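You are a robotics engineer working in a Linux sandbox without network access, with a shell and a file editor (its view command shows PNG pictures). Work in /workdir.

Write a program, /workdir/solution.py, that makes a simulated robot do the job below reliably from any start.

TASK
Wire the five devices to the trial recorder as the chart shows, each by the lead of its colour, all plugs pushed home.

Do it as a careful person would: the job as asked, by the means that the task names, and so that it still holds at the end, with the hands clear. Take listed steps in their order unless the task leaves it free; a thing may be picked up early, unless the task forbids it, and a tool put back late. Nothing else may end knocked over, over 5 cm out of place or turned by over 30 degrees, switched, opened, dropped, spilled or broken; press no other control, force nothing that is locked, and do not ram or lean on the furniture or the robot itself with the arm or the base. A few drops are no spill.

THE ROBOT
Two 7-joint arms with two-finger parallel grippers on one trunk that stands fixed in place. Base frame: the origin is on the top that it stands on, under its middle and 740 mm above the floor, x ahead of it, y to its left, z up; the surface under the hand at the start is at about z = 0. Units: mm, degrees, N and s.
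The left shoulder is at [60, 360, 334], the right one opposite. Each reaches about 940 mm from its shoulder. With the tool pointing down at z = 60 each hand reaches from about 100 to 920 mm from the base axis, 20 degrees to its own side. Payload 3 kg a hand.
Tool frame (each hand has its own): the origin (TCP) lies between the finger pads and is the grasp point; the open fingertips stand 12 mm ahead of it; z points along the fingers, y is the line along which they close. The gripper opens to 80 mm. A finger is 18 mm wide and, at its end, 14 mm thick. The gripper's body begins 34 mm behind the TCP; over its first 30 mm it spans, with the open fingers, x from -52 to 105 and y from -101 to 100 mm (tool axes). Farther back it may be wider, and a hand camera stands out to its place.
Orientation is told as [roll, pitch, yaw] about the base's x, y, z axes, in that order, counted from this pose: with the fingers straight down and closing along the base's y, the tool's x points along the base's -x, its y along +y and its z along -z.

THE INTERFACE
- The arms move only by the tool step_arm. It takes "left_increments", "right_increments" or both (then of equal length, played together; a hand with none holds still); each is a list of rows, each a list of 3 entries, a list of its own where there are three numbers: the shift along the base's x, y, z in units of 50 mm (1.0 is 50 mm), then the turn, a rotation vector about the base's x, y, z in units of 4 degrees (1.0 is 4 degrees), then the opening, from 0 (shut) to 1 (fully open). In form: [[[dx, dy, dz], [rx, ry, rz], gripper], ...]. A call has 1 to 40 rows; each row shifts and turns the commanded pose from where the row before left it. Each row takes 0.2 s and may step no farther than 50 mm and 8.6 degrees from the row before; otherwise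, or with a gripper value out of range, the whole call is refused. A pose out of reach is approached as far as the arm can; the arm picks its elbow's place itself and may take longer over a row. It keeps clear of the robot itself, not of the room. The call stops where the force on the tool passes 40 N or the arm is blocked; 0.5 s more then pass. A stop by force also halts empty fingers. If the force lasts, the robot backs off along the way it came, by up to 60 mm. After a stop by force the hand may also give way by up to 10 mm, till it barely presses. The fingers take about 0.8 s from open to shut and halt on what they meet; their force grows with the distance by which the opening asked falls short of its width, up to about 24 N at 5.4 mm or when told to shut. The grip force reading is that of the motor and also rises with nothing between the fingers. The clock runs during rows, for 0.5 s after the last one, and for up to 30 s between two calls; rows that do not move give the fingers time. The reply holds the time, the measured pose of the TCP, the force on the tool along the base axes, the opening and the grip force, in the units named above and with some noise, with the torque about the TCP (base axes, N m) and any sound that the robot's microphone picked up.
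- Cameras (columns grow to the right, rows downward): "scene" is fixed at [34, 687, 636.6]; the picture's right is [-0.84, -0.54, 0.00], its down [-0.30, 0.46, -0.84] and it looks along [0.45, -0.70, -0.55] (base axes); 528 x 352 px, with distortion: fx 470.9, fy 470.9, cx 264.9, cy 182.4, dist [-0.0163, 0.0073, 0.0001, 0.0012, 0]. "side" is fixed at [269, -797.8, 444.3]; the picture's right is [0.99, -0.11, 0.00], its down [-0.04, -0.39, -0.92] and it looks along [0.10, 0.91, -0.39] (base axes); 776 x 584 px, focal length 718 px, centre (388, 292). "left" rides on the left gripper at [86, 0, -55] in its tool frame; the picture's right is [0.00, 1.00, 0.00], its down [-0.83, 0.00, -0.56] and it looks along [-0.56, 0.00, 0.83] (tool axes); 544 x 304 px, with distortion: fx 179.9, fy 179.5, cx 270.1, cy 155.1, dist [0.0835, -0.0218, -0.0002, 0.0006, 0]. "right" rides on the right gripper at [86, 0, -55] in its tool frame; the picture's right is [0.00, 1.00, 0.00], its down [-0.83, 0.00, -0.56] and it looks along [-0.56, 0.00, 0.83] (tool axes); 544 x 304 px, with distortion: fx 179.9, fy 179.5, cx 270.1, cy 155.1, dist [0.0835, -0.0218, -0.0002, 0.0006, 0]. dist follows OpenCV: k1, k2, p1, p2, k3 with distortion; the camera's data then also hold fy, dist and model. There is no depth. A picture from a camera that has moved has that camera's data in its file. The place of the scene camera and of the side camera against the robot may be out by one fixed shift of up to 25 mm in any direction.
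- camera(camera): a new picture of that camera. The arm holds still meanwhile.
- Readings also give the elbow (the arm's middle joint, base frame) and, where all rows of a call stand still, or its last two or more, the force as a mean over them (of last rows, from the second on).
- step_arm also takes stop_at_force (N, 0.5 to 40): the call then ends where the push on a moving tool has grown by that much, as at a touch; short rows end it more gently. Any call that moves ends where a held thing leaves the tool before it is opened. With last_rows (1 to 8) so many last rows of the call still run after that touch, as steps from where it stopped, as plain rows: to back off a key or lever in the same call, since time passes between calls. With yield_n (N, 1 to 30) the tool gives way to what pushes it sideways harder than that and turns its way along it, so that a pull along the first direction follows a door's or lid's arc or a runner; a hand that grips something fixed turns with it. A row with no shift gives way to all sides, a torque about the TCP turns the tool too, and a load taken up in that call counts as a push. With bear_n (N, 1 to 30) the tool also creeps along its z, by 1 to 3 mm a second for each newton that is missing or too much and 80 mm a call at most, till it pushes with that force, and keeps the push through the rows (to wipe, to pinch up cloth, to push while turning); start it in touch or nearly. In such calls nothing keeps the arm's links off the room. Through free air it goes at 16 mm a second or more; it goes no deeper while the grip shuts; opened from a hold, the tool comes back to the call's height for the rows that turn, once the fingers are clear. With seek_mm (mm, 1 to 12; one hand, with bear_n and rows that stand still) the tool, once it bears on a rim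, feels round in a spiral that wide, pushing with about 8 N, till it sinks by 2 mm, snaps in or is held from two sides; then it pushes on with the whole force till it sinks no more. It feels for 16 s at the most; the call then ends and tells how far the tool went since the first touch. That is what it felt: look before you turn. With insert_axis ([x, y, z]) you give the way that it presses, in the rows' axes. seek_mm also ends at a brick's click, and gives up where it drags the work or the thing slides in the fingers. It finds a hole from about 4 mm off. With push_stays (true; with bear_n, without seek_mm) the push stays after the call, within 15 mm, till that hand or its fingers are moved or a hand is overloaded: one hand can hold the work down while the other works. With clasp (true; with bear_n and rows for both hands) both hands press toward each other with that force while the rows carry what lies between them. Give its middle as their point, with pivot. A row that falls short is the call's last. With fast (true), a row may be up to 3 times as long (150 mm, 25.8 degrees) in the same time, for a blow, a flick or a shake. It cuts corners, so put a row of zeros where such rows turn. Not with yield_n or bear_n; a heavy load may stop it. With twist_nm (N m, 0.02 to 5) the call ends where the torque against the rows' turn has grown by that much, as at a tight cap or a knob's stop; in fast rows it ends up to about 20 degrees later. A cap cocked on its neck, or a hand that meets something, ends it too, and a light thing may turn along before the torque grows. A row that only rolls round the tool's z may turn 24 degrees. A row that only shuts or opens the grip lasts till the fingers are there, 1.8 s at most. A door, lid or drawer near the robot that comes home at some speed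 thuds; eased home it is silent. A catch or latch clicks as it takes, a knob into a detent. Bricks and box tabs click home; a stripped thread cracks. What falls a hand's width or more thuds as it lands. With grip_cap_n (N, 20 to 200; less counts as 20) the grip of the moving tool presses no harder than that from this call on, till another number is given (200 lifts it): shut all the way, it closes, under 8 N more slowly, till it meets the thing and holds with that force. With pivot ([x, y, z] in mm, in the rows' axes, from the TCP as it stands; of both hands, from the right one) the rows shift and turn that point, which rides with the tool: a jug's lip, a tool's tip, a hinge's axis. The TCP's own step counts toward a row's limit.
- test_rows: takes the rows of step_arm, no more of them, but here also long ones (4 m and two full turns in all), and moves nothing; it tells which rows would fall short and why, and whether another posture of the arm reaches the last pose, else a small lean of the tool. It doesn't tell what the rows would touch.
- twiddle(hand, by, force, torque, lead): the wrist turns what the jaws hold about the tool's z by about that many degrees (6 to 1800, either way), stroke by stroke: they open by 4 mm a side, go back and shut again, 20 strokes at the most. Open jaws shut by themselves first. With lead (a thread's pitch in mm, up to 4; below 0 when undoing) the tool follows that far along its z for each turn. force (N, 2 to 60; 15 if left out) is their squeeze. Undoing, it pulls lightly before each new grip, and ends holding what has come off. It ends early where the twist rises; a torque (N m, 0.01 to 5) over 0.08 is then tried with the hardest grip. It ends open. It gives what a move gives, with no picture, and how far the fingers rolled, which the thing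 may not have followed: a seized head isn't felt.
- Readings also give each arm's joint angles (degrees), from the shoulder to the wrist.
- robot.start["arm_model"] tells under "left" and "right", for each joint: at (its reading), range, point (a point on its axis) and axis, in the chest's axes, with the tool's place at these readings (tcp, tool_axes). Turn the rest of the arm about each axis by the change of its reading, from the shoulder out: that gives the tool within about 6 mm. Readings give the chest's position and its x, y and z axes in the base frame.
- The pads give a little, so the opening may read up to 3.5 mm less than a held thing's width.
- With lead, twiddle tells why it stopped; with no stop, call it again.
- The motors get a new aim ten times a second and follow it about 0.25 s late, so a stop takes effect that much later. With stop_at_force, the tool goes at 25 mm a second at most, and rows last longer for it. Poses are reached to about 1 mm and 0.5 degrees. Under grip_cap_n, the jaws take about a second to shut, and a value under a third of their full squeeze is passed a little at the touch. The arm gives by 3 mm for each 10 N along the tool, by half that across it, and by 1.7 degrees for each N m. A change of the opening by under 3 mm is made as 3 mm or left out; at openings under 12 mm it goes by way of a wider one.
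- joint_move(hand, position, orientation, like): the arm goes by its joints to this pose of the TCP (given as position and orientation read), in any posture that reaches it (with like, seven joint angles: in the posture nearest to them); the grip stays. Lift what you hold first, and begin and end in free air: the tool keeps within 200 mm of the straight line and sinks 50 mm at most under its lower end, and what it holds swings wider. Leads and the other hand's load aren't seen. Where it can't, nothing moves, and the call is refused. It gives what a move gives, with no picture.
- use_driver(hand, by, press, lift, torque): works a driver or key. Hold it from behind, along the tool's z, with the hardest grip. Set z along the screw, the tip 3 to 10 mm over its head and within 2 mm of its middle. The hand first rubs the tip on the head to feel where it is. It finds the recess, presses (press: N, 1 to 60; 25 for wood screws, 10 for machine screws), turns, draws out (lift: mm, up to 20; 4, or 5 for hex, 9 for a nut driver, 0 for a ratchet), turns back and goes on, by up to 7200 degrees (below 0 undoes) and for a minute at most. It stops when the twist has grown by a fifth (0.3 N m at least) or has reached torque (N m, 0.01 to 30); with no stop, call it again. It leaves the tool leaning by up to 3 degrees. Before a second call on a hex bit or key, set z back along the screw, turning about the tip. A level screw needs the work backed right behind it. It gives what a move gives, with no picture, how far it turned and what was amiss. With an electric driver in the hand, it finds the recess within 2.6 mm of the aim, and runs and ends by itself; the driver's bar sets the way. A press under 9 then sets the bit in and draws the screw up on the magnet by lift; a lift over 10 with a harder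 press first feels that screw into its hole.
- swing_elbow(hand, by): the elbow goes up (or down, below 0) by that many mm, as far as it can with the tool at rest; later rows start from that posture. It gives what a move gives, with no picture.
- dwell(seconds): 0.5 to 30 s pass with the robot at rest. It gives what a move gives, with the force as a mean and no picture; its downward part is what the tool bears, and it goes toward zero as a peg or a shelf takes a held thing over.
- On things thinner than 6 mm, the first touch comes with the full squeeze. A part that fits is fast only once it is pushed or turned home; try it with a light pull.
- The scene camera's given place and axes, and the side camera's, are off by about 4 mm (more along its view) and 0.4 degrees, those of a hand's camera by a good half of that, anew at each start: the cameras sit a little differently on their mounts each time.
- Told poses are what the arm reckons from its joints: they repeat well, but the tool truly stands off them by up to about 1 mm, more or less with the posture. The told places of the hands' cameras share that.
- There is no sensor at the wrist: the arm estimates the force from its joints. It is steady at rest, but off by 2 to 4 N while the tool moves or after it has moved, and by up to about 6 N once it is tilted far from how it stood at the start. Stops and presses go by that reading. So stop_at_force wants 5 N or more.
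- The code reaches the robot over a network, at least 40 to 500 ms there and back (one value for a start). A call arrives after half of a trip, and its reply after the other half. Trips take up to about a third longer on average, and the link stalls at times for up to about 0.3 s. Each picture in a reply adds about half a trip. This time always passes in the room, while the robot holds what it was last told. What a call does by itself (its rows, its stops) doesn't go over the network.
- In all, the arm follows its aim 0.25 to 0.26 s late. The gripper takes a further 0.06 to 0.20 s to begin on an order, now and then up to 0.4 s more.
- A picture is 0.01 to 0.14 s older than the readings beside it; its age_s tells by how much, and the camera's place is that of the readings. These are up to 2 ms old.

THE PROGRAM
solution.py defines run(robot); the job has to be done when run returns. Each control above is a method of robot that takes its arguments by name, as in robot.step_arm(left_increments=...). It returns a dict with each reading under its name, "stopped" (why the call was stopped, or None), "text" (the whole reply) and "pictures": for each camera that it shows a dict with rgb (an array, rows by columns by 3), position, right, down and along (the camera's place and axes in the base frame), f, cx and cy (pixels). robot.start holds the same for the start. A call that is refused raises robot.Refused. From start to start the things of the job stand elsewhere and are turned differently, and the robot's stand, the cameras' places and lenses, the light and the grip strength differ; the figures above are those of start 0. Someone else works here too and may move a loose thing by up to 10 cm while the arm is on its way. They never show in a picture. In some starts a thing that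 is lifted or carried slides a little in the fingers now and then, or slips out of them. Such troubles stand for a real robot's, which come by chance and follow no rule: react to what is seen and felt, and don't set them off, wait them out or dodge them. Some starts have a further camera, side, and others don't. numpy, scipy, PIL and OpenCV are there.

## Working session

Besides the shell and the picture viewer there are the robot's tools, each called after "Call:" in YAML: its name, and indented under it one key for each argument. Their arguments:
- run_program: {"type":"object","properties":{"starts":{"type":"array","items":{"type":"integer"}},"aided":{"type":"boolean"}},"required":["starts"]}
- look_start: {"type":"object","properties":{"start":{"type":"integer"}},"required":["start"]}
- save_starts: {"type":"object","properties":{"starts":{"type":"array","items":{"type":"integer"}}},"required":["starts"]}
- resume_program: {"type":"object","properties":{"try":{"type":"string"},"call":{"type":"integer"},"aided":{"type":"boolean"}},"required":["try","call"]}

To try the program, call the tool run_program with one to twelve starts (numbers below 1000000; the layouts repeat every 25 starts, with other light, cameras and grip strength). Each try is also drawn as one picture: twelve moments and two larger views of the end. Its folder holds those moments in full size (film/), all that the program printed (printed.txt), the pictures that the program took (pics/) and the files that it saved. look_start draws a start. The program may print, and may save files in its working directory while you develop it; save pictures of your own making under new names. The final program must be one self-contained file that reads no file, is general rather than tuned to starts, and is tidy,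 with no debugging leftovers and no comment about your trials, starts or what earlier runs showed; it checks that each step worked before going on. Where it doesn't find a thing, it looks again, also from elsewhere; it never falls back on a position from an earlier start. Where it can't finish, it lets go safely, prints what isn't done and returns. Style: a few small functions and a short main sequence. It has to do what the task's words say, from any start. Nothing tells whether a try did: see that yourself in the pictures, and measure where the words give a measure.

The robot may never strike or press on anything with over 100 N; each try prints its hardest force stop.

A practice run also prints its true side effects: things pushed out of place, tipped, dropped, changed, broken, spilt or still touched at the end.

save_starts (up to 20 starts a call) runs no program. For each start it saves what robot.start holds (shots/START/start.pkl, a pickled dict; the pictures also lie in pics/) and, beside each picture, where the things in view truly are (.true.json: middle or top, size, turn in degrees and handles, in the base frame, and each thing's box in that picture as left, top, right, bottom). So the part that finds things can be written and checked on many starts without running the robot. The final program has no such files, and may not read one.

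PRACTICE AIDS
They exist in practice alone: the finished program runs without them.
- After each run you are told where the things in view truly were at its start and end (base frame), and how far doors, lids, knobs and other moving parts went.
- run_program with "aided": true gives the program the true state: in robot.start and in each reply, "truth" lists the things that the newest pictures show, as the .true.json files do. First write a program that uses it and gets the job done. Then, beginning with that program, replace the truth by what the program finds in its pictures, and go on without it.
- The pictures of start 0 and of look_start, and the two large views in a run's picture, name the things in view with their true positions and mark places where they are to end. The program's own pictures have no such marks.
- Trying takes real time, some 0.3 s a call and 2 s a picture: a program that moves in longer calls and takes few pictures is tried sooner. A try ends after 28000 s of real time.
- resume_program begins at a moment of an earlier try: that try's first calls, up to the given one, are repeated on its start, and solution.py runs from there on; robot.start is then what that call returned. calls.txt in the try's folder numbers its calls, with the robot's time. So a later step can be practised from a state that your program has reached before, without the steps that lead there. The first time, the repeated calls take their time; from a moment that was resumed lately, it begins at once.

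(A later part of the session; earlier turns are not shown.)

```bash
cd /workdir && ls && wc -l p1.py p2.py p3.py dev.py && cat p2.py
```

```text
base.py
cal1.py
cal2.py
cal3.py
cam.py
course.py
course2.py
dev.py
dv.py
e1.py
ed.py
exp.py
fk.py
ins.py
kin.py
lay.py
lays.py
mk.sh
mkres.sh
mont.py
old
old17
p1.py
p2.py
p3.py
pics
prog.py
res.py
rp.py
runs
shots
show.py
sm.py
solution.py
start0
t0.py
t1.py
t2.py
t3.py
t4.py
t5.py
t6.py
t7.py
t8.py
t9.py
ta.py
top.py
v
views.pkl
x.py
  318 p1.py
  437 p2.py
  272 p3.py
   72 dev.py
 1099 total


# ---------------------------------------------------------------- moving

class Hand:
    """One arm with its gripper and its camera."""

    def __init__(self, robot, side):
        self.robot, self.side, self.sign = robot, side, 1 if side == "left" else -1
        self.reply, self.opening, self.camera, self.heard = robot.start, 80.0, CAMERA_AT, ""

    def read(self, name):
        return np.array(self.reply[f"{self.side}_{name}"], float)

    @property
    def at(self):
        return self.read("position")

    @property
    def pose(self):
        return Pose(self.at, Rotation.from_euler("xyz", self.read("orientation"), degrees=True).as_matrix() @ DOWN)

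    def play(self, steps, **options):
        """Runs these (shift, turn) steps and tells whether nothing stopped them."""
        rows = [[(shift / 50).tolist(), (turn / 4).tolist(), self.opening / 80] for shift, turn in steps]
        for first in range(0, len(rows), 40):
            self.reply = self.robot.step_arm(**{f"{self.side}_increments": rows[first:first + 40]}, **options)
            self.heard += self.reply.get("heard", "")
            if self.reply["stopped"]:
                return False
        return True

    def go(self, *poses, step=45, **options):
        steps = []
        for start, end in zip((self.pose, *poses), poses):
            shift, turn = end.at - start.at, Rotation.from_matrix(end.axes @ start.axes.T).as_rotvec(degrees=True)
            count = int(max(np.linalg.norm(shift) / step, np.linalg.norm(turn) / 8)) + 1
            steps += [(shift / count, turn / count)] * count + [STILL]
        return self.play(steps + [STILL], **options)

    def shift(self, by):
        return self.go(self.pose.moved(by))

    def set_opening(self, opening):
        self.opening = float(opening)
        self.play([STILL] * 3)

    def place(self, picture, pose):
        return View(picture, pose.at + pose.axes @ self.camera, CAMERA_AXES @ pose.axes.T)

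    def shoot(self):
        return self.robot.camera(camera=self.side)["pictures"][self.side], self.pose

    def look(self):
        return self.place(*self.shoot())

    def unfold(self, pose):
        """Goes by the joints to the posture most like the arm's first one.  The hand swings wide on the way."""
        angles = Rotation.from_matrix(pose.axes @ DOWN).as_euler("xyz", degrees=True)
        with suppress(self.robot.Refused):
            self.reply = self.robot.joint_move(hand=self.side, position=[*pose.at[:2].tolist(), 400],
                                               orientation=angles.tolist(), like=self.robot.start[f"{self.side}_joint angles"])
            self.reply = self.robot.swing_elbow(hand=self.side, by=100)
        self.go(pose)

    def rise(self, x, y, z=280, lean=-20):
        """Goes to a place over the hand's own side of the table and tells whether it got there."""
        pose = Pose(np.array([x, self.sign * y, z], float), attitude(0, lean))
        if self.go(pose) and z > ALL_CLEAR:
            if self.at[2] < ALL_CLEAR:      # an arm that is folded up has to reach out first
                self.go(Pose(np.r_[400, self.at[1:]], self.pose.axes), pose)
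            if self.at[2] < ALL_CLEAR:      # a wrist that has turned over rises only leaning ahead
                for _ in range(3):
                    self.go(Pose(self.at, attitude(0, 35)))
                    self.go(Pose(np.r_[self.at[:2], 400], attitude(0, 35)))
            if self.at[2] > ALL_CLEAR and abs(self.read("joint angles")[[2, 4]]).max() > 55:
                self.unfold(pose)
        return np.linalg.norm(self.at - pose.at) < 20

    def strain(self, pose):
        """A cost for poses too near the shoulder, too far from it, or with the wrist turned too far."""
        arm = pose.at - 207 * pose.axes[:, 2] - [60, 360 * self.sign, 334]
        near = 315 - np.hypot(arm[..., 0], arm[..., 1])
        cost = 2 * np.maximum(0, near) + 5 * np.maximum(0, near - 20) + 0.05 * abs(arm[..., 1])
        cost += 20 * np.maximum(0, np.linalg.norm(arm, axis=-1) - 750)
        return cost + 8 * np.maximum(0, abs(pose.yaw - bearing(arm.T).T) - 110)


def hand_points(opening):
    """Points all over the gripper, in the tool's axes."""
    side = opening / 2
    finger = np.r_[sheet([-9, 0, 9], [side, side + 14], [12, 0, -12]).reshape(-1, 3),
                   sheet([-9, 9], side + 30, [-14, -22]).reshape(-1, 3)]
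    return np.r_[finger, finger * [1, -1, 1], GRIPPER_BODY]


GRIPPER_BODY = np.concatenate([sheet(*axes).reshape(-1, 3) for axes in (
    ([-25, 25], np.linspace(-102, 102, 11), [-34, -64, -94]), ([-52, -38], [-20, 0, 20], [-34, -52, -70, -88, -104]),
    ([70, 105], [-25, 25], [-50, -80]), ([-45, 45], [-45, 0, 45], [-130, -180]))])


def clearance(points, boxes):
    """The least distance of these points from boxes given by middle, axes and half size."""
    middles, axes, halves = boxes
    inside = np.einsum("bij,pbj->pbi", axes, points[:, None] - middles)
    return (abs(inside) - halves).max(2).min()


# ---------------------------------------------------------------- the state of the job

def sockets_for(colour):
    return [socket for socket in SOCKETS if CHART[socket.label] == colour]


def on_table(chart, points):
    """The values of a map of the table under these points."""
    cells = (points[..., :2] - TABLE[0, 0, :2]) / 2
    return map_coordinates(chart, np.moveaxis(cells, -1, 0), order=1)


def cells(points):
    """The places of these points in a map of the table, as OpenCV draws them."""
    return ((points[:, 1::-1] - TABLE[0, 0, 1::-1]) / 2).round().astype(np.int32)


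def course(row, colour):
    """A map of the distance from the line on which a lead will lie once both of its plugs are in;
    it is negative between that line and the row."""
    a, b = (socket.along for socket in sockets_for(colour))
    half = abs(a - b) / 2
    depth = 60 + np.sqrt(155 ** 2 - (half - 28) ** 2)
    line = np.array([[0, half], [-60, half], [-depth, 28], [-depth, -28], [-60, -half], [0, -half]])
    line, blank = [cells(line + row[:2] + [0, (a + b) / 2])], np.ones(TABLE.shape[:2], np.uint8)
    distance = 2 * cv2.distanceTransform(cv2.polylines(blank.copy(), line, False, 0), cv2.DIST_L2, 5)
    return np.where(cv2.fillPoly(blank, line, 0), distance, -distance)


class Bench:
    """The row of sockets, which of them hold a plug, and the plugs that still lie loose."""

    def __init__(self, row):
        self.row, self.filled, self.loose, self.views, self.cords = row, [], [], [], {}
        self.courses = {colour: course(row, colour) for colour in KIND}
        self.order = ()     # the order in which the remaining leads are meant to be done
        self.home = {}      # for each plug that snapped in: how far out it looked just after
        self.tried = []     # the grasps that have not led to a plug in a socket
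        self.laid = []      # the colour and the spot of each plug that was laid down again

    def mouth(self, socket):
        return self.row + [0, socket.along, SOCKET_HEIGHT]

    def seat(self, socket):
        return self.mouth(socket) - [BODY / 2, 0, 0]

    def free(self, colour):
        return [socket for socket in sockets_for(colour) if socket not in self.filled]

    def others(self, plug):
        return [other for other in self.loose if other.colour != plug.colour or np.linalg.norm(other.at - plug.at) > 12]

    def obstacles(self, plug):
        boxes = [(box.mean(0) + self.row, np.eye(3), np.ptp(box, axis=0) / 2) for box in FITTINGS]
        boxes += [(self.mouth(s) - [22, 0, 0], np.eye(3), [22, 10, 8]) for s in self.filled]
        boxes += [(other.at, turned(other.yaw), np.array([BODY, *KIND[other.colour][:2]]) / 2) for other in self.others(plug)]
        return [np.array(part) for part in zip(*boxes)]

    def visible(self, view):
        """The pixels in which a loose plug could show."""
        hidden = view.cover([corners(*box) for box in FITTINGS[:4] + self.row])
        for socket in self.filled:
            hidden |= view.cover(solids(CHART[socket.label], self.seat(socket), 0)[:2], 2)
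        hidden[FINGER_ROW:] = True
        return ~hidden

    def standing_out(self, view, socket):
        """How far the socket's plug stands out of it, or None if there is no plug in it."""
        colour, seat = CHART[socket.label], self.seat(socket)
        outs = np.arange(-5, KIND[colour].tip + 14, 0.5)
        draw = comparison(view, True, colour, seat - [KIND[colour].tip / 2, 0, 0])
        fits = [agreement(*draw(seat - [out, 0, 0], 0)) for out in outs]
        out = outs[np.argmax(fits)]
        return out if max(fits) > 0.55 and out < KIND[colour].tip + 3 else None

    def check_sockets(self, views):
        """Notes which sockets hold a plug, and strikes off the plugs that are no longer home."""
        outs = {s: self.standing_out(min(views, key=lambda v: np.linalg.norm(v.at - self.seat(s))), s) for s in SOCKETS}
        self.filled = [socket for socket in SOCKETS if outs[socket] is not None]
        first = {s: outs[s] if out is None else out for s, out in self.home.items() if s in self.filled}
        self.home = {s: out for s, out in first.items() if outs[s] <= min(out + 1.5, 4.5)}

    def find_loose(self, views):
        self.loose = []
        for colour in KIND:
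            seen = [plug for view in views if self.free(colour) for plug in find_plugs(view, self.visible(view), colour)]
            apart = []
            for plug in sorted(seen, key=lambda p: np.linalg.norm(p.view.at - p.at) / 500 - p.fit):
                if all(np.linalg.norm(plug.at - p.at) > (12 if plug.view is p.view else 17) for p in apart):
                    apart.append(plug)
            self.loose += apart[:len(self.free(colour))]
        self.views = views
        self.map_cords(views)

    def map_cords(self, views):
        """For each lead, a map of where its cord lies or hangs, as far as all these views agree."""
        heights = np.arange(3, 34, 3)
        votes = {colour: np.full((len(heights), *TABLE.shape[:2]), np.nan, np.float32) for colour in KIND}
        for view in views:
            visible, close = self.visible(view), view.at[2] < 200
            grow = 5 if close else 2
            plugs = view.cover([solid for plug in self.loose for solid in solids(*plug[:3])], grow)
            places = [view.project(TABLE + height * UP).astype(np.float32) for height in heights]
            for colour, mask in view.masks.items():
                seen = 2 * cv2.medianBlur(mask, 5) - 0.7 if close else mask * (2.5 if colour == "black" else 6) - 0.3
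                seen = cv2.dilate(seen.clip(0, 1), np.ones((3, 3) if close else (2, 2)))
                own = view.cover([solid for plug in self.loose if plug.colour == colour for solid in solids(*plug[:3])], grow)
                seen[~visible | own | plugs & (colour == "black")] = np.nan
                beneath = np.where(plugs & (seen < 0.5), np.nan, seen)
                for layer, uv, height in zip(votes[colour], places, heights):
                    vote = cv2.remap(beneath if height < 5 else seen, uv, None, cv2.INTER_NEAREST, borderValue=np.nan)
                    np.fmin(layer, vote, out=layer)
        self.cords = {colour: np.nan_to_num(layers[:1 if len(self.free(colour)) == 2 else None]).max(0)
                      for colour, layers in votes.items()}

    def clutter(self, plug):
        """A map of what there is on the table besides this plug and the cord that is seen to lead to it."""
        traced = np.array([plug.at] + [at for at, _, _ in trace_cord(plug)])
        own = cv2.polylines(self.cords[plug.colour].copy(), [cells(traced)], False, 0, 10)
        chart = np.max([own] + [cord for colour, cord in self.cords.items() if colour != plug.colour], 0)
        seated = [(CHART[socket.label], self.seat(socket), 0) for socket in self.filled]
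        for other in self.others(plug) + seated:
            for solid in solids(*other[:3]):
                cv2.fillConvexPoly(chart, cv2.convexHull(cells(solid)), 1)
        return chart

    def shuts_in(self, socket, plug):
        """Whether a plug in this socket would keep the fingers from this loose one."""
        return plug.at[0] > self.row[0] - 80 and abs(plug.at[1] - self.mouth(socket)[1]) < 38


# ---------------------------------------------------------------- choosing a grasp

def pinch(between, yaw, lean):
    """The pose whose fingers close on this point with their tips just off the table."""
    height = 12 * np.cos(np.radians(lean)) + 9 * np.sin(np.radians(lean)) + min(1.5, between[2] / 4)
    axes = attitude(yaw, lean)
    return Pose(between + axes[:, 2] * (height - between[2]) / axes[2, 2], axes)


def lane(bench, pose, height=75):
    """The pose raised and drawn back to where the hand can move along the row and turn."""
    x = bench.row[0] - 66 - min(70, abs(pose.yaw))
    return Pose(np.array([min(pose.at[0], x), pose.at[1], height]), pose.axes)


def aloft(bench, pose):
    """The pose high over the lane, leaning back where there is room so that the arm needn't fold up."""
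    at = lane(bench, pose, 135).at
    return Pose(at, attitude(pose.yaw, max(-20, (at[0] - bench.row[0] + 66) / 3)))


def handles(plug, cord):
    """Where a plug can be held: the point, the heading and width there, the distance from the
    body's front, and the hand's turns against that heading and its leans that will do."""
    for hold in (11, 16, 21, 26):
        skews = (0, -12, 12, -28, 28, 180) if hold == 16 else (0, -12, 12)
        yield plug.at - (hold - BODY / 2) * heading(plug.yaw), plug.yaw, KIND[plug.colour].width, hold, skews, (10, 16, 22, 27)
    for at, yaw, hold in cord:
        yield at, yaw, CORD, hold, (0, -25, 25, -50, 50, 180), (6,)


def crossings(chart, plug, cord):
    """The distances from the body's front at which something else crosses a plug or its cord."""
    kind, found = KIND[plug.colour], []
    straight = [(plug.at - (d - BODY / 2) * heading(plug.yaw), plug.yaw, d) for d in np.arange(-kind.tip - 2, 50, 3)]
    for at, yaw, distance in straight + [(at + d * heading(yaw), yaw, hold - d) for at, yaw, hold in cord for d in (3, 0, -3)]:
        half = kind.width / 2 if 0 <= distance <= BODY else CORD
        patch = on_table(chart, at + sheet(np.arange(-4, 5), [-half - 5, -half / 2, 0, half / 2, half + 5], 0) @ turned(yaw))
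        if max(patch[4, 1:4].max(), patch[:, [0, 4]].max(0).min()) > 0.5:
            found.append(distance)
    return np.array(found, float)


def way_out(chart, plug, crossed, between, along, width, hold):
    """The shift that draws a plug, held here, out from under what crosses it, and a cost for what might catch."""
    last = crossed[crossed < hold].max(initial=-np.inf)
    back = np.clip(last + KIND[plug.colour].tip + 10, 70 * (hold > SHORT_HOLD), 130)
    swept = sheet(-np.linspace(12, 12 + back, 40), np.linspace(-1, 1, 9) * (width / 2 + 12), 0) @ turned(along) + between
    cost = 1500 * any(abs(crossed - hold) < 11) + 300 * (last > BODY + 3) + 0.5 * back
    return -back * heading(along), cost + 700 * (back > 0) * on_table(chart, swept).max()


def crowding(chart, pose, opening):
    """A cost for cords under the fingers, and a higher one for a cord that they would take in between them."""
    def strip(across):
        return on_table(chart, sheet(np.linspace(-12, 12, 13), np.r_[across, -across], 10) @ pose.axes.T + pose.at)

    under, between = strip(opening / 2 + np.arange(15)).mean(), strip(np.linspace(0, opening / 2, 16)).max(1).mean()
    return 300 * np.tanh(under / 0.15) + 600 * np.clip(3 * between - 0.3, 0, 1)


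def grasps(bench, plug, hands):
    """All ways to take this plug that keep the hand clear of everything rigid, each with a cost."""
    boxes, chart, cord = bench.obstacles(plug), bench.clutter(plug), trace_cord(plug)
    crossed = crossings(chart, plug, cord)
    maybe_two = sum(other.colour == plug.colour for other in bench.loose) < len(bench.free(plug.colour))
    failed = [old for old in bench.tried if np.linalg.norm(old.plug.at - plug.at) < 12]
    for between, along, width, hold, skews, leans in handles(plug, cord):
        back, risk = way_out(chart, plug, crossed, between, along, width, hold)
        for skew, lean, spare in product(skews, leans, (6, 13)):
            yaw, slant = wrap(along + skew), abs(np.sin(np.radians(skew)))
            pose, opening = pinch(between, yaw, lean), max(13, width + spare + 34 * slant)
            points = hand_points(opening) @ pose.axes.T + pose.at
            above = points + 20 * UP
            room = clearance(np.r_[points, above, above + (lane(bench, pose).at - pose.at - 20 * UP) / 2], boxes)
            if room < 2 or abs(yaw) > 100 or (pose.at + back)[0] > max(pose.at[0], bench.row[0] - 90):
                continue
            cost = risk + crowding(chart, pose, opening) * (2 if width == CORD else 1)
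            cost += 250 * slant + 12 * max(0, 7 - room) + 2 * lean + 2 * abs(hold - 16) - 3 * spare
            cost += max(0, abs(yaw) - 45) + 200 * (skew == 180) + 400 * (maybe_two and width != CORD)
            cost += sum(200 * (old.width == width) + 100 * (abs(old.hold - hold) < 12) for old in failed)
            for hand in hands:
                strain = max(hand.strain(pose), hand.strain(pose.moved(back)))
                yield Grasp(cost + strain, hand, plug, pose, skew, lean, hold, width, opening, back, None, False)


def seated_pose(bench, grasp, socket):
    """Where the hand stands when the plug that it took is home in this socket."""
    rise = grasp.pose.at[2] - grasp.plug.at[2]
    back = grasp.hold + rise * np.tan(np.radians(grasp.lean))
    return Pose(bench.mouth(socket) + [-back, 0, rise], attitude(0, grasp.lean))


def cheapest(options):
    return min(options, default=None, key=lambda option: option.cost)


def best_grasp(bench, ways, socket):
    """The best of these ways for a plug that is meant for this socket or, without one, is only in the way."""
    moves = sum(old.plug.colour == way.plug.colour and not old.direct for old in bench.tried for way in ways[:1])
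    options = [way._replace(cost=way.cost + 500 + 100 * moves, socket=socket) for way in ways]
    for way in ways:
        if socket and way.skew != 180 and way.width != CORD and way.lean >= socket.lean and way.hold >= socket.hold:
            cost = way.cost + way.hand.strain(lane(bench, seated_pose(bench, way, socket)))
            options.append(way._replace(cost=cost, socket=socket, direct=True))
    return cheapest(options)


# ---------------------------------------------------------------- choosing the next plug

def along_plug(colour, at, yaw):
    """Points along a lying plug, from behind its sleeve to the middle of its tip."""
    return at[..., None, :] + np.linspace(-34, (BODY + KIND[colour].tip) / 2, 8)[:, None] * heading(yaw)


def end_cost(bench, plug, socket):
    """A cost for dragging the lead's other plug along, or for crossing over it."""
    for other in bench.others(plug):
        if other.colour == plug.colour:
            side, goal = np.sign(plug.at[1] - other.at[1]), bench.mouth(socket)[1]
            crossed = socket != max(sockets_for(plug.colour), key=lambda s: side * s.along)
            over = np.clip(45 - side * (goal - other.at[1]), 0, 100)
            return 900 * crossed + 5 * over + 0.6 * abs(goal - plug.at[1]) + 400 * bench.shuts_in(socket, other)
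    return 0


def destination(bench, plug):
    return min(bench.free(plug.colour), key=lambda socket: end_cost(bench, plug, socket))


def burial(bench, colour, points, socket):
    """How surely the finished lead of this colour would cover a plug along these points (0 to 1).
    One that it only cuts off from its socket counts in part."""
    distance, goal = on_table(bench.courses[colour], points), on_table(bench.courses[colour], bench.seat(socket)[None])
    return np.maximum(np.clip((34 - abs(distance).min(-1)) / 18, 0, 1), 0.4 * (distance.max(-1) < 0) * (goal[0] > 0))


def harm(bench, colour, plug):
    shut_in = any(bench.shuts_in(socket, plug) for socket in bench.free(colour))
    return max(shut_in, burial(bench, colour, along_plug(*plug[:3]), destination(bench, plug)))


def lead_orders(bench):
    """For each lead, the cost of the best order that starts with it, and that order."""
    colours, best = [colour for colour in KIND if bench.free(colour)], {}
    harms = {(a, b): sum(harm(bench, a, plug) for plug in bench.loose if plug.colour == b) for a, b in permutations(colours, 2)}
    for order in permutations(colours):
        cost = 300 * sum(harms[pair] for pair in combinations(order, 2)) + 1500 * len(bench.free(order[0]))
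        cost += 100 * sum(old.plug.colour == order[0] for old in bench.tried)
        best[order[0]] = min(best.get(order[0], (np.inf,)), (cost, order))
    return best


def in_the_way(bench, grasp, plug):
    if plug.colour == grasp.plug.colour:
        return plug is not grasp.plug and bench.shuts_in(grasp.socket, plug)
    return harm(bench, grasp.plug.colour, plug) > 0.55


def free_spot(bench, hands, grasp):
    """A bare place near the plug that no earlier lead will cover, from which a hand can bring it to its socket."""
    plug, spots, clutter = grasp.plug, TABLE[::2, ::2], bench.clutter(grasp.plug)
    socket = grasp.socket or destination(bench, plug)
    start, leaning = plug.at + grasp.back, attitude(0, max(10, socket.lean))
    lying, path = along_plug(plug.colour, spots, 0), np.linspace(start, spots, 40, axis=2)
    distance = np.linalg.norm(spots - start, axis=2)
    cost = distance + (distance / 14) ** 2 + 0.2 * abs(spots[..., 1] - bench.mouth(socket)[1])
    cost += 0.7 * np.maximum(0, start[0] - spots[..., 0]) + 8 * np.maximum(0, spots[..., 0] - bench.row[0] + 88)
    cost += 20 * np.maximum(0, abs(spots[..., 1] - bench.row[1]) - 470)
    cost += 2500 * on_table(cv2.GaussianBlur(clutter, (0, 0), 8), lying[:, :, 2:]).max(2)
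    cost += 300 * on_table(cv2.dilate(clutter, np.ones((3, 3))), path[:, :, 4:]).max(2)
    cost += grasp.hand.strain(Pose(spots - [grasp.hold - BODY / 2, 0, 0], attitude(0, grasp.lean)))
    cost += np.min([hand.strain(Pose(spots, leaning)) + hand.strain(Pose(bench.seat(socket), leaning)) for hand in hands], 0)
    cost += sum(150 * np.exp(-((spots - old) ** 2).sum(2) / 800) for colour, old in bench.laid if colour == plug.colour)
    for weight, colour in zip((600, 150, 150, 150), takewhile(lambda c: c != plug.colour, bench.order)):
        cost += weight * burial(bench, colour, lying, socket)
    for other in bench.others(plug):
        if other.colour == plug.colour:
            cost += 200 * ((spots[..., 1] > other.at[1]) != (plug.at[1] > other.at[1]))
    return spots[np.unravel_index(cost.argmin(), cost.shape)]


def choose(bench, hands):
    """The next grasp: on the plug whose turn it is, or first on one that its lead would bury."""
    orders, options = lead_orders(bench), []
    ways = [list(grasps(bench, plug, hands)) for plug in bench.loose]
    for plug, found in zip(bench.loose, ways):
        for socket in bench.free(plug.colour) if found else ():
            grasp = best_grasp(bench, found, socket)
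            options.append(grasp._replace(cost=grasp.cost + orders[plug.colour][0] + end_cost(bench, plug, socket)))
    if not options:
        return None
    grasp = cheapest(options)
    bench.order = orders[grasp.plug.colour][1]
    rescues = [best_grasp(bench, found, None) for plug, found in zip(bench.loose, ways)
               if found and grasp.direct and in_the_way(bench, grasp, plug)]
    return cheapest([rescue for rescue in rescues if rescue.cost < 1300 and not in_the_way(
        bench, grasp, rescue.plug._replace(at=free_spot(bench, hands, rescue), yaw=0))]) or grasp
```

```bash
cd /workdir && cat p3.py
```

```text
# ---------------------------------------------------------------- handling one plug

def hover(bench, grasp):
    """Brings the hand over the grasp, with the plug in sight of its camera."""
    hand, ahead = grasp.hand, heading(grasp.pose.yaw)
    at = grasp.pose.at + max(0, (grasp.plug.at - grasp.pose.at) @ ahead - 35) * ahead
    pose = lane(bench, Pose(at, attitude(grasp.pose.yaw, max(10, grasp.lean))))
    hand.opening = grasp.opening
    hand.go(aloft(bench, pose), pose)


def aim(bench, grasp):
    """Corrects the grasp from a close look; None if the plug isn't there any more."""
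    hand, plug = grasp.hand, grasp.plug
    for _ in range(3):
        hover(bench, grasp)
        if grasp.hold > 110:
            return grasp
        view = hand.look()
        seen = fit_plug(view, bench.visible(view), plug.colour, grasp.plug.at)
        if seen.fit < 0.7 or np.linalg.norm(seen.at - plug.at) > 12:
            return grasp if grasp.width == CORD else None
        bench.loose = bench.others(plug) + [seen]
        bench.map_cords(bench.views + [view])
        hovered, grasp = grasp, best_grasp(bench, list(grasps(bench, seen, [hand])), grasp.socket)
        if grasp is None or abs(wrap(seen.yaw - hovered.plug.yaw)) < 20:
            return grasp
    return None


def tip_over(grasp, side):
    """Rolls a plug that stands on its narrow side between the fingers flat, with one fingertip on its top."""
    hand, kind = grasp.hand, KIND[grasp.plug.colour]
    hand.set_opening(kind.height + 12)
    start, across = hand.pose, side * heading(grasp.pose.yaw + 90)
    above = start.moved((kind.width + 4) * UP)
    arc = [start.moved(((kind.width - 1) * np.array([np.sin(a), np.cos(a)]) - [6, 2]) @ [across, UP])
           for a in np.radians([-15, 5, 25, 45, 60])]
    hand.go(above, above.moved(-11 * across), step=10)
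    hand.go(*arc, arc[-1].moved(15 * across + 15 * UP), step=4, stop_at_force=25)


def take(bench, grasp):
    """Takes the plug and lifts it, or only drags it clear by its cord.  Gives the grasp as it came
    out, or None with the hand empty."""
    hand, pose, kind = grasp.hand, grasp.pose, KIND[grasp.plug.colour]
    hand.opening = grasp.opening
    hand.go(lane(bench, pose), pose.moved(20 * UP), step=25)
    hand.go(pose, step=8, stop_at_force=14)
    if np.linalg.norm(hand.at - pose.at) < 4:
        hand.set_opening(0)
        width, held = hand.read("grip_width"), grasp._replace(pose=Pose(hand.at, pose.axes))
        out = held.pose.moved(5 * UP + grasp.back)
        holds = max(1.2, grasp.width - 2.8) < width < (5.6 if grasp.width == CORD else kind.width - 0.5 * kind.round)
        if holds and grasp.hold > SHORT_HOLD:
            hand.go(out, step=20, stop_at_force=7)
        elif holds:
            if hand.go(out, lane(bench, out, 90 if grasp.direct else 45), step=20, **GENTLY):
                return held
            if hand.read("grip_width") > 1:
                hand.go(Pose(np.r_[(hand.at + pose.at)[:2] / 2, pose.at[2] + 3], pose.axes), step=10, **GENTLY)
        elif grasp.width != CORD and abs(width - kind.height + 0.7) < 1.2 and not kind.round:
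            tip_over(grasp, (-1) ** sum(old.plug.colour == grasp.plug.colour for old in bench.tried))
    let_go(bench, hand, grasp.opening)
    return None


def let_go(bench, hand, opening):
    """Opens the fingers and rises.  If a cord hangs on them, gives it slack and sweeps along the row to shed it."""
    hand.set_opening(opening)
    low = hand.pose.moved([-10, 0, 22])
    for sweep in (0, 130, -260, 0):
        if hand.go(low, aloft(bench, low), step=25, stop_at_force=8):
            return
        hand.opening = 60.0
        slack = 50 * heading(bearing(hand.read("ft_force") + [3, 0, 0])) + [0, sweep, 0]
        low = lane(bench, Pose(hand.at + slack, attitude(0, 15)), 55)


def lay(bench, grasp, spot):
    """Lays the plug down on this spot, turned toward the row as far as the wrist allows."""
    hand, flip = grasp.hand, 180 * (grasp.skew == 180)
    bench.laid.append((grasp.plug.colour, spot))
    yaw = -80 * np.sign(grasp.plug.yaw) if flip else 0
    between = spot - (grasp.hold - BODY / 2) * heading(yaw + flip) + min(grasp.width / 2, grasp.plug.at[2]) * UP
    pose = pinch(between, yaw, grasp.lean)
    if not hand.go(lane(bench, pose, max(hand.at[2], 45)), step=20, **GENTLY):
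        pose = lane(bench, Pose(0.8 * hand.at + 0.2 * grasp.pose.at, hand.pose.axes), pose.at[2])
    hand.go(pose.moved(2 * UP), step=10, **GENTLY)
    let_go(bench, hand, grasp.width + 10)


def push(hand, limit, most=28):
    """Pushes toward the row in small steps, giving way sideways; True once the plug snaps."""
    while "snap" not in hand.reply.get("heard", ""):
        force = hand.read("ft_force")
        if force[0] < -most or hand.at[0] > limit or not hand.shift([2.5, *(0.2 * force[1:])]):
            return "snap" in hand.reply.get("heard", "")
    return True


def ease_off(hand):
    """Takes the load off the arm, which has given way to it."""
    hand.shift([0.3 * min(hand.read("ft_force")[0], 0), 0, 0])


def plug_in(bench, grasp):
    """Carries the plug to its socket, feels it in and pushes; False if it is still in the hand."""
    hand, socket, kind = grasp.hand, grasp.socket, KIND[grasp.plug.colour]
    seated = seated_pose(bench, grasp, socket)
    ready = seated.moved([-kind.tip - 6, 0, 0])
    if not hand.go(lane(bench, ready, 90), lane(bench, ready, ready.at[2]), step=20, **GENTLY):
        return False
    hand.go(ready, step=20)
    for reach in (5, 8):
        hand.go(ready)
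        if hand.read("grip_width") < kind.width - 4 or np.linalg.norm(hand.at - ready.at) > 4:
            break
        hand.play([STILL] * 2, bear_n=14, seek_mm=reach, insert_axis=[1, 0, 0])
        engaged = hand.at[0] > seated.at[0] - kind.tip / 2 - 2 and np.linalg.norm((hand.at - seated.at)[1:]) < 4.5
        snapped = push(hand, seated.at[0] + 7, 28 if engaged else 20)
        ease_off(hand)
        if snapped:
            bench.home[socket] = None
        if engaged or snapped:
            let_go(bench, hand, kind.width + 12)
            return True
        hand.shift([ready.at[0] - hand.at[0], 0, 0])
    hand.go(ready.moved([-4, 0, 0]), lane(bench, ready), step=15)
    return False


def pull_out(bench, hands, hand, socket):
    """With the fingers at the back of a plug that sticks askew: draws it out and lays it down."""
    colour, (x, y, z), mouth = CHART[socket.label], hand.at, bench.mouth(socket)
    kind = KIND[colour]
    hand.set_opening(kind.width + 16)
    hand.go(Pose(np.array([min(x + 20, mouth[0] - 30), (y + mouth[1]) / 2, z]), hand.pose.axes), step=6, **GENTLY)
    hand.set_opening(0)
    hand.go(hand.pose.moved([-kind.tip - 5, 0, 0]), step=10)
    hand.heard = ""     # this plug's pop is no sign that another has come loose
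    hand.go(lane(bench, hand.pose), step=20, **GENTLY)
    plug = Plug(colour, np.r_[hand.at[:2], kind.height / 2], 0, 1, bench.views[0])
    held = Grasp(0, hand, plug, hand.pose, 0, 22, 26, kind.width, 0, np.zeros(3), socket, False)
    lay(bench, held, free_spot(bench, hands, held))


def press_home(bench, hands, socket):
    """Pushes a plug that sits in its socket from behind, the fingers on either side of its sleeve.
    One that won't go home is taken out, to be put in anew."""
    kind, stop = KIND[CHART[socket.label]], Pose(bench.mouth(socket) + [-44, 0, 6], attitude(0, 22))
    hand, behind = min(hands, key=lambda h: h.strain(stop)), stop.moved([-kind.tip / 2 - 6, 0, 0])
    make_way(hands, hand)
    hand.opening = 24.0
    hand.go(aloft(bench, behind), lane(bench, behind), step=25)
    looked = bench.home.pop(socket, None)
    for _ in range(2):
        if not hand.go(behind, step=10, **GENTLY):
            break
        hand.set_opening(10)
        hand.go(stop, step=5, stop_at_force=6)
        home = push(hand, stop.at[0] + 4, 14 if kind.round else 28) or hand.at[0] > stop.at[0] - 2
        ease_off(hand)
        if home:
            bench.home[socket] = looked
            break
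    else:
        return pull_out(bench, hands, hand, socket)
    let_go(bench, hand, 24)


def handle(bench, hands, grasp):
    """Plugs the chosen plug in, or else lays it where it can be taken better."""
    make_way(hands, grasp.hand)
    aimed = aim(bench, grasp)
    bench.tried.append(aimed or grasp)
    held = aimed and take(bench, aimed)
    if held and held.direct and plug_in(bench, held):
        bench.tried = [old for old in bench.tried if old.plug.colour != held.plug.colour]
    elif held:
        lay(bench, held, free_spot(bench, hands, held))


# ---------------------------------------------------------------- the main sequence

def make_way(hands, busy):
    for hand in hands:
        if hand is not busy:
            hand.rise(*PARKED)


def look_for_row(hands):
    """Calibrates the cameras on pictures taken along the row, and finds the row in them."""
    shots = {hand: [] for hand in hands}
    for x, z in ((430, 125), (400, 140), (370, 125)):
        for hand in hands:
            make_way(hands, hand)
            hand.rise(x - 30, 330)
            shots[hand].append(hand.shoot())
            for y in (330, 190, 50):
                hand.rise(x, y, z, 5)
                shots[hand].append(hand.shoot())
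            hand.camera = CAMERA_AT + camera_offset([shot[0] for shot in shots[hand]])
        row = find_row([hand.place(*shot) for hand in hands for shot in shots[hand][-3:]])
        if row is not None:
            return row
    return None


def look_over(bench, hands, outlook):
    """A view from each hand that gets to this outlook."""
    for hand in sorted(hands, key=lambda h: h.at[2]):
        hand.opening = 80.0
        if not hand.rise(*outlook):
            let_go(bench, hand, 80)
            hand.rise(*OUTLOOKS[0])
    return [hand.look() for hand in hands if hand.at[2] > outlook[2] - 20]


def survey(bench, hands):
    """Finds all ten plugs, from further places if need be, and checks that the seated ones are still
    home.  False if the table could not be seen."""
    views, seated = look_over(bench, hands, OUTLOOKS[0]), len(bench.home)
    if len(views) < len(hands):
        return False
    bench.check_sockets(views)
    if any("pop" in hand.heard for hand in hands) and len(bench.home) == seated:
        bench.home.clear()
    for hand in hands:
        hand.heard = ""
    bench.find_loose(views)
    for outlook in OUTLOOKS[1:]:
        if len(bench.filled) + len(bench.loose) < len(SOCKETS):
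            bench.find_loose(bench.views + look_over(bench, hands, outlook))
    return True


def wire(bench, hands):
    """Works until every plug is home or nothing more can be done."""
    presses = 0
    for _ in range(50):
        if not survey(bench, hands):
            continue
        unsure = [socket for socket in bench.filled if socket not in bench.home]
        if unsure and presses < 3:
            presses += 1
            for socket in unsure:
                press_home(bench, hands, socket)
        elif bench.loose and (grasp := choose(bench, hands)):
            presses = 0
            handle(bench, hands, grasp)
        else:
            return
    survey(bench, hands)


def run(robot):
    hands = [Hand(robot, "left"), Hand(robot, "right")]
    row = look_for_row(hands)
    if row is None:
        print("Not done: the sockets were not found, so nothing is wired.")
        return
    bench = Bench(row)
    wire(bench, hands)
    for socket in bench.filled:     # a tug on a cord can ease a plug out a little, so all are pressed once more
        press_home(bench, hands, socket)
    wire(bench, hands)
    for socket in SOCKETS:
        if socket not in bench.home:
            print(f"Not done: the {CHART[socket.label]} plug is not home in the {socket.unit}'s {socket.label} socket.")
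```

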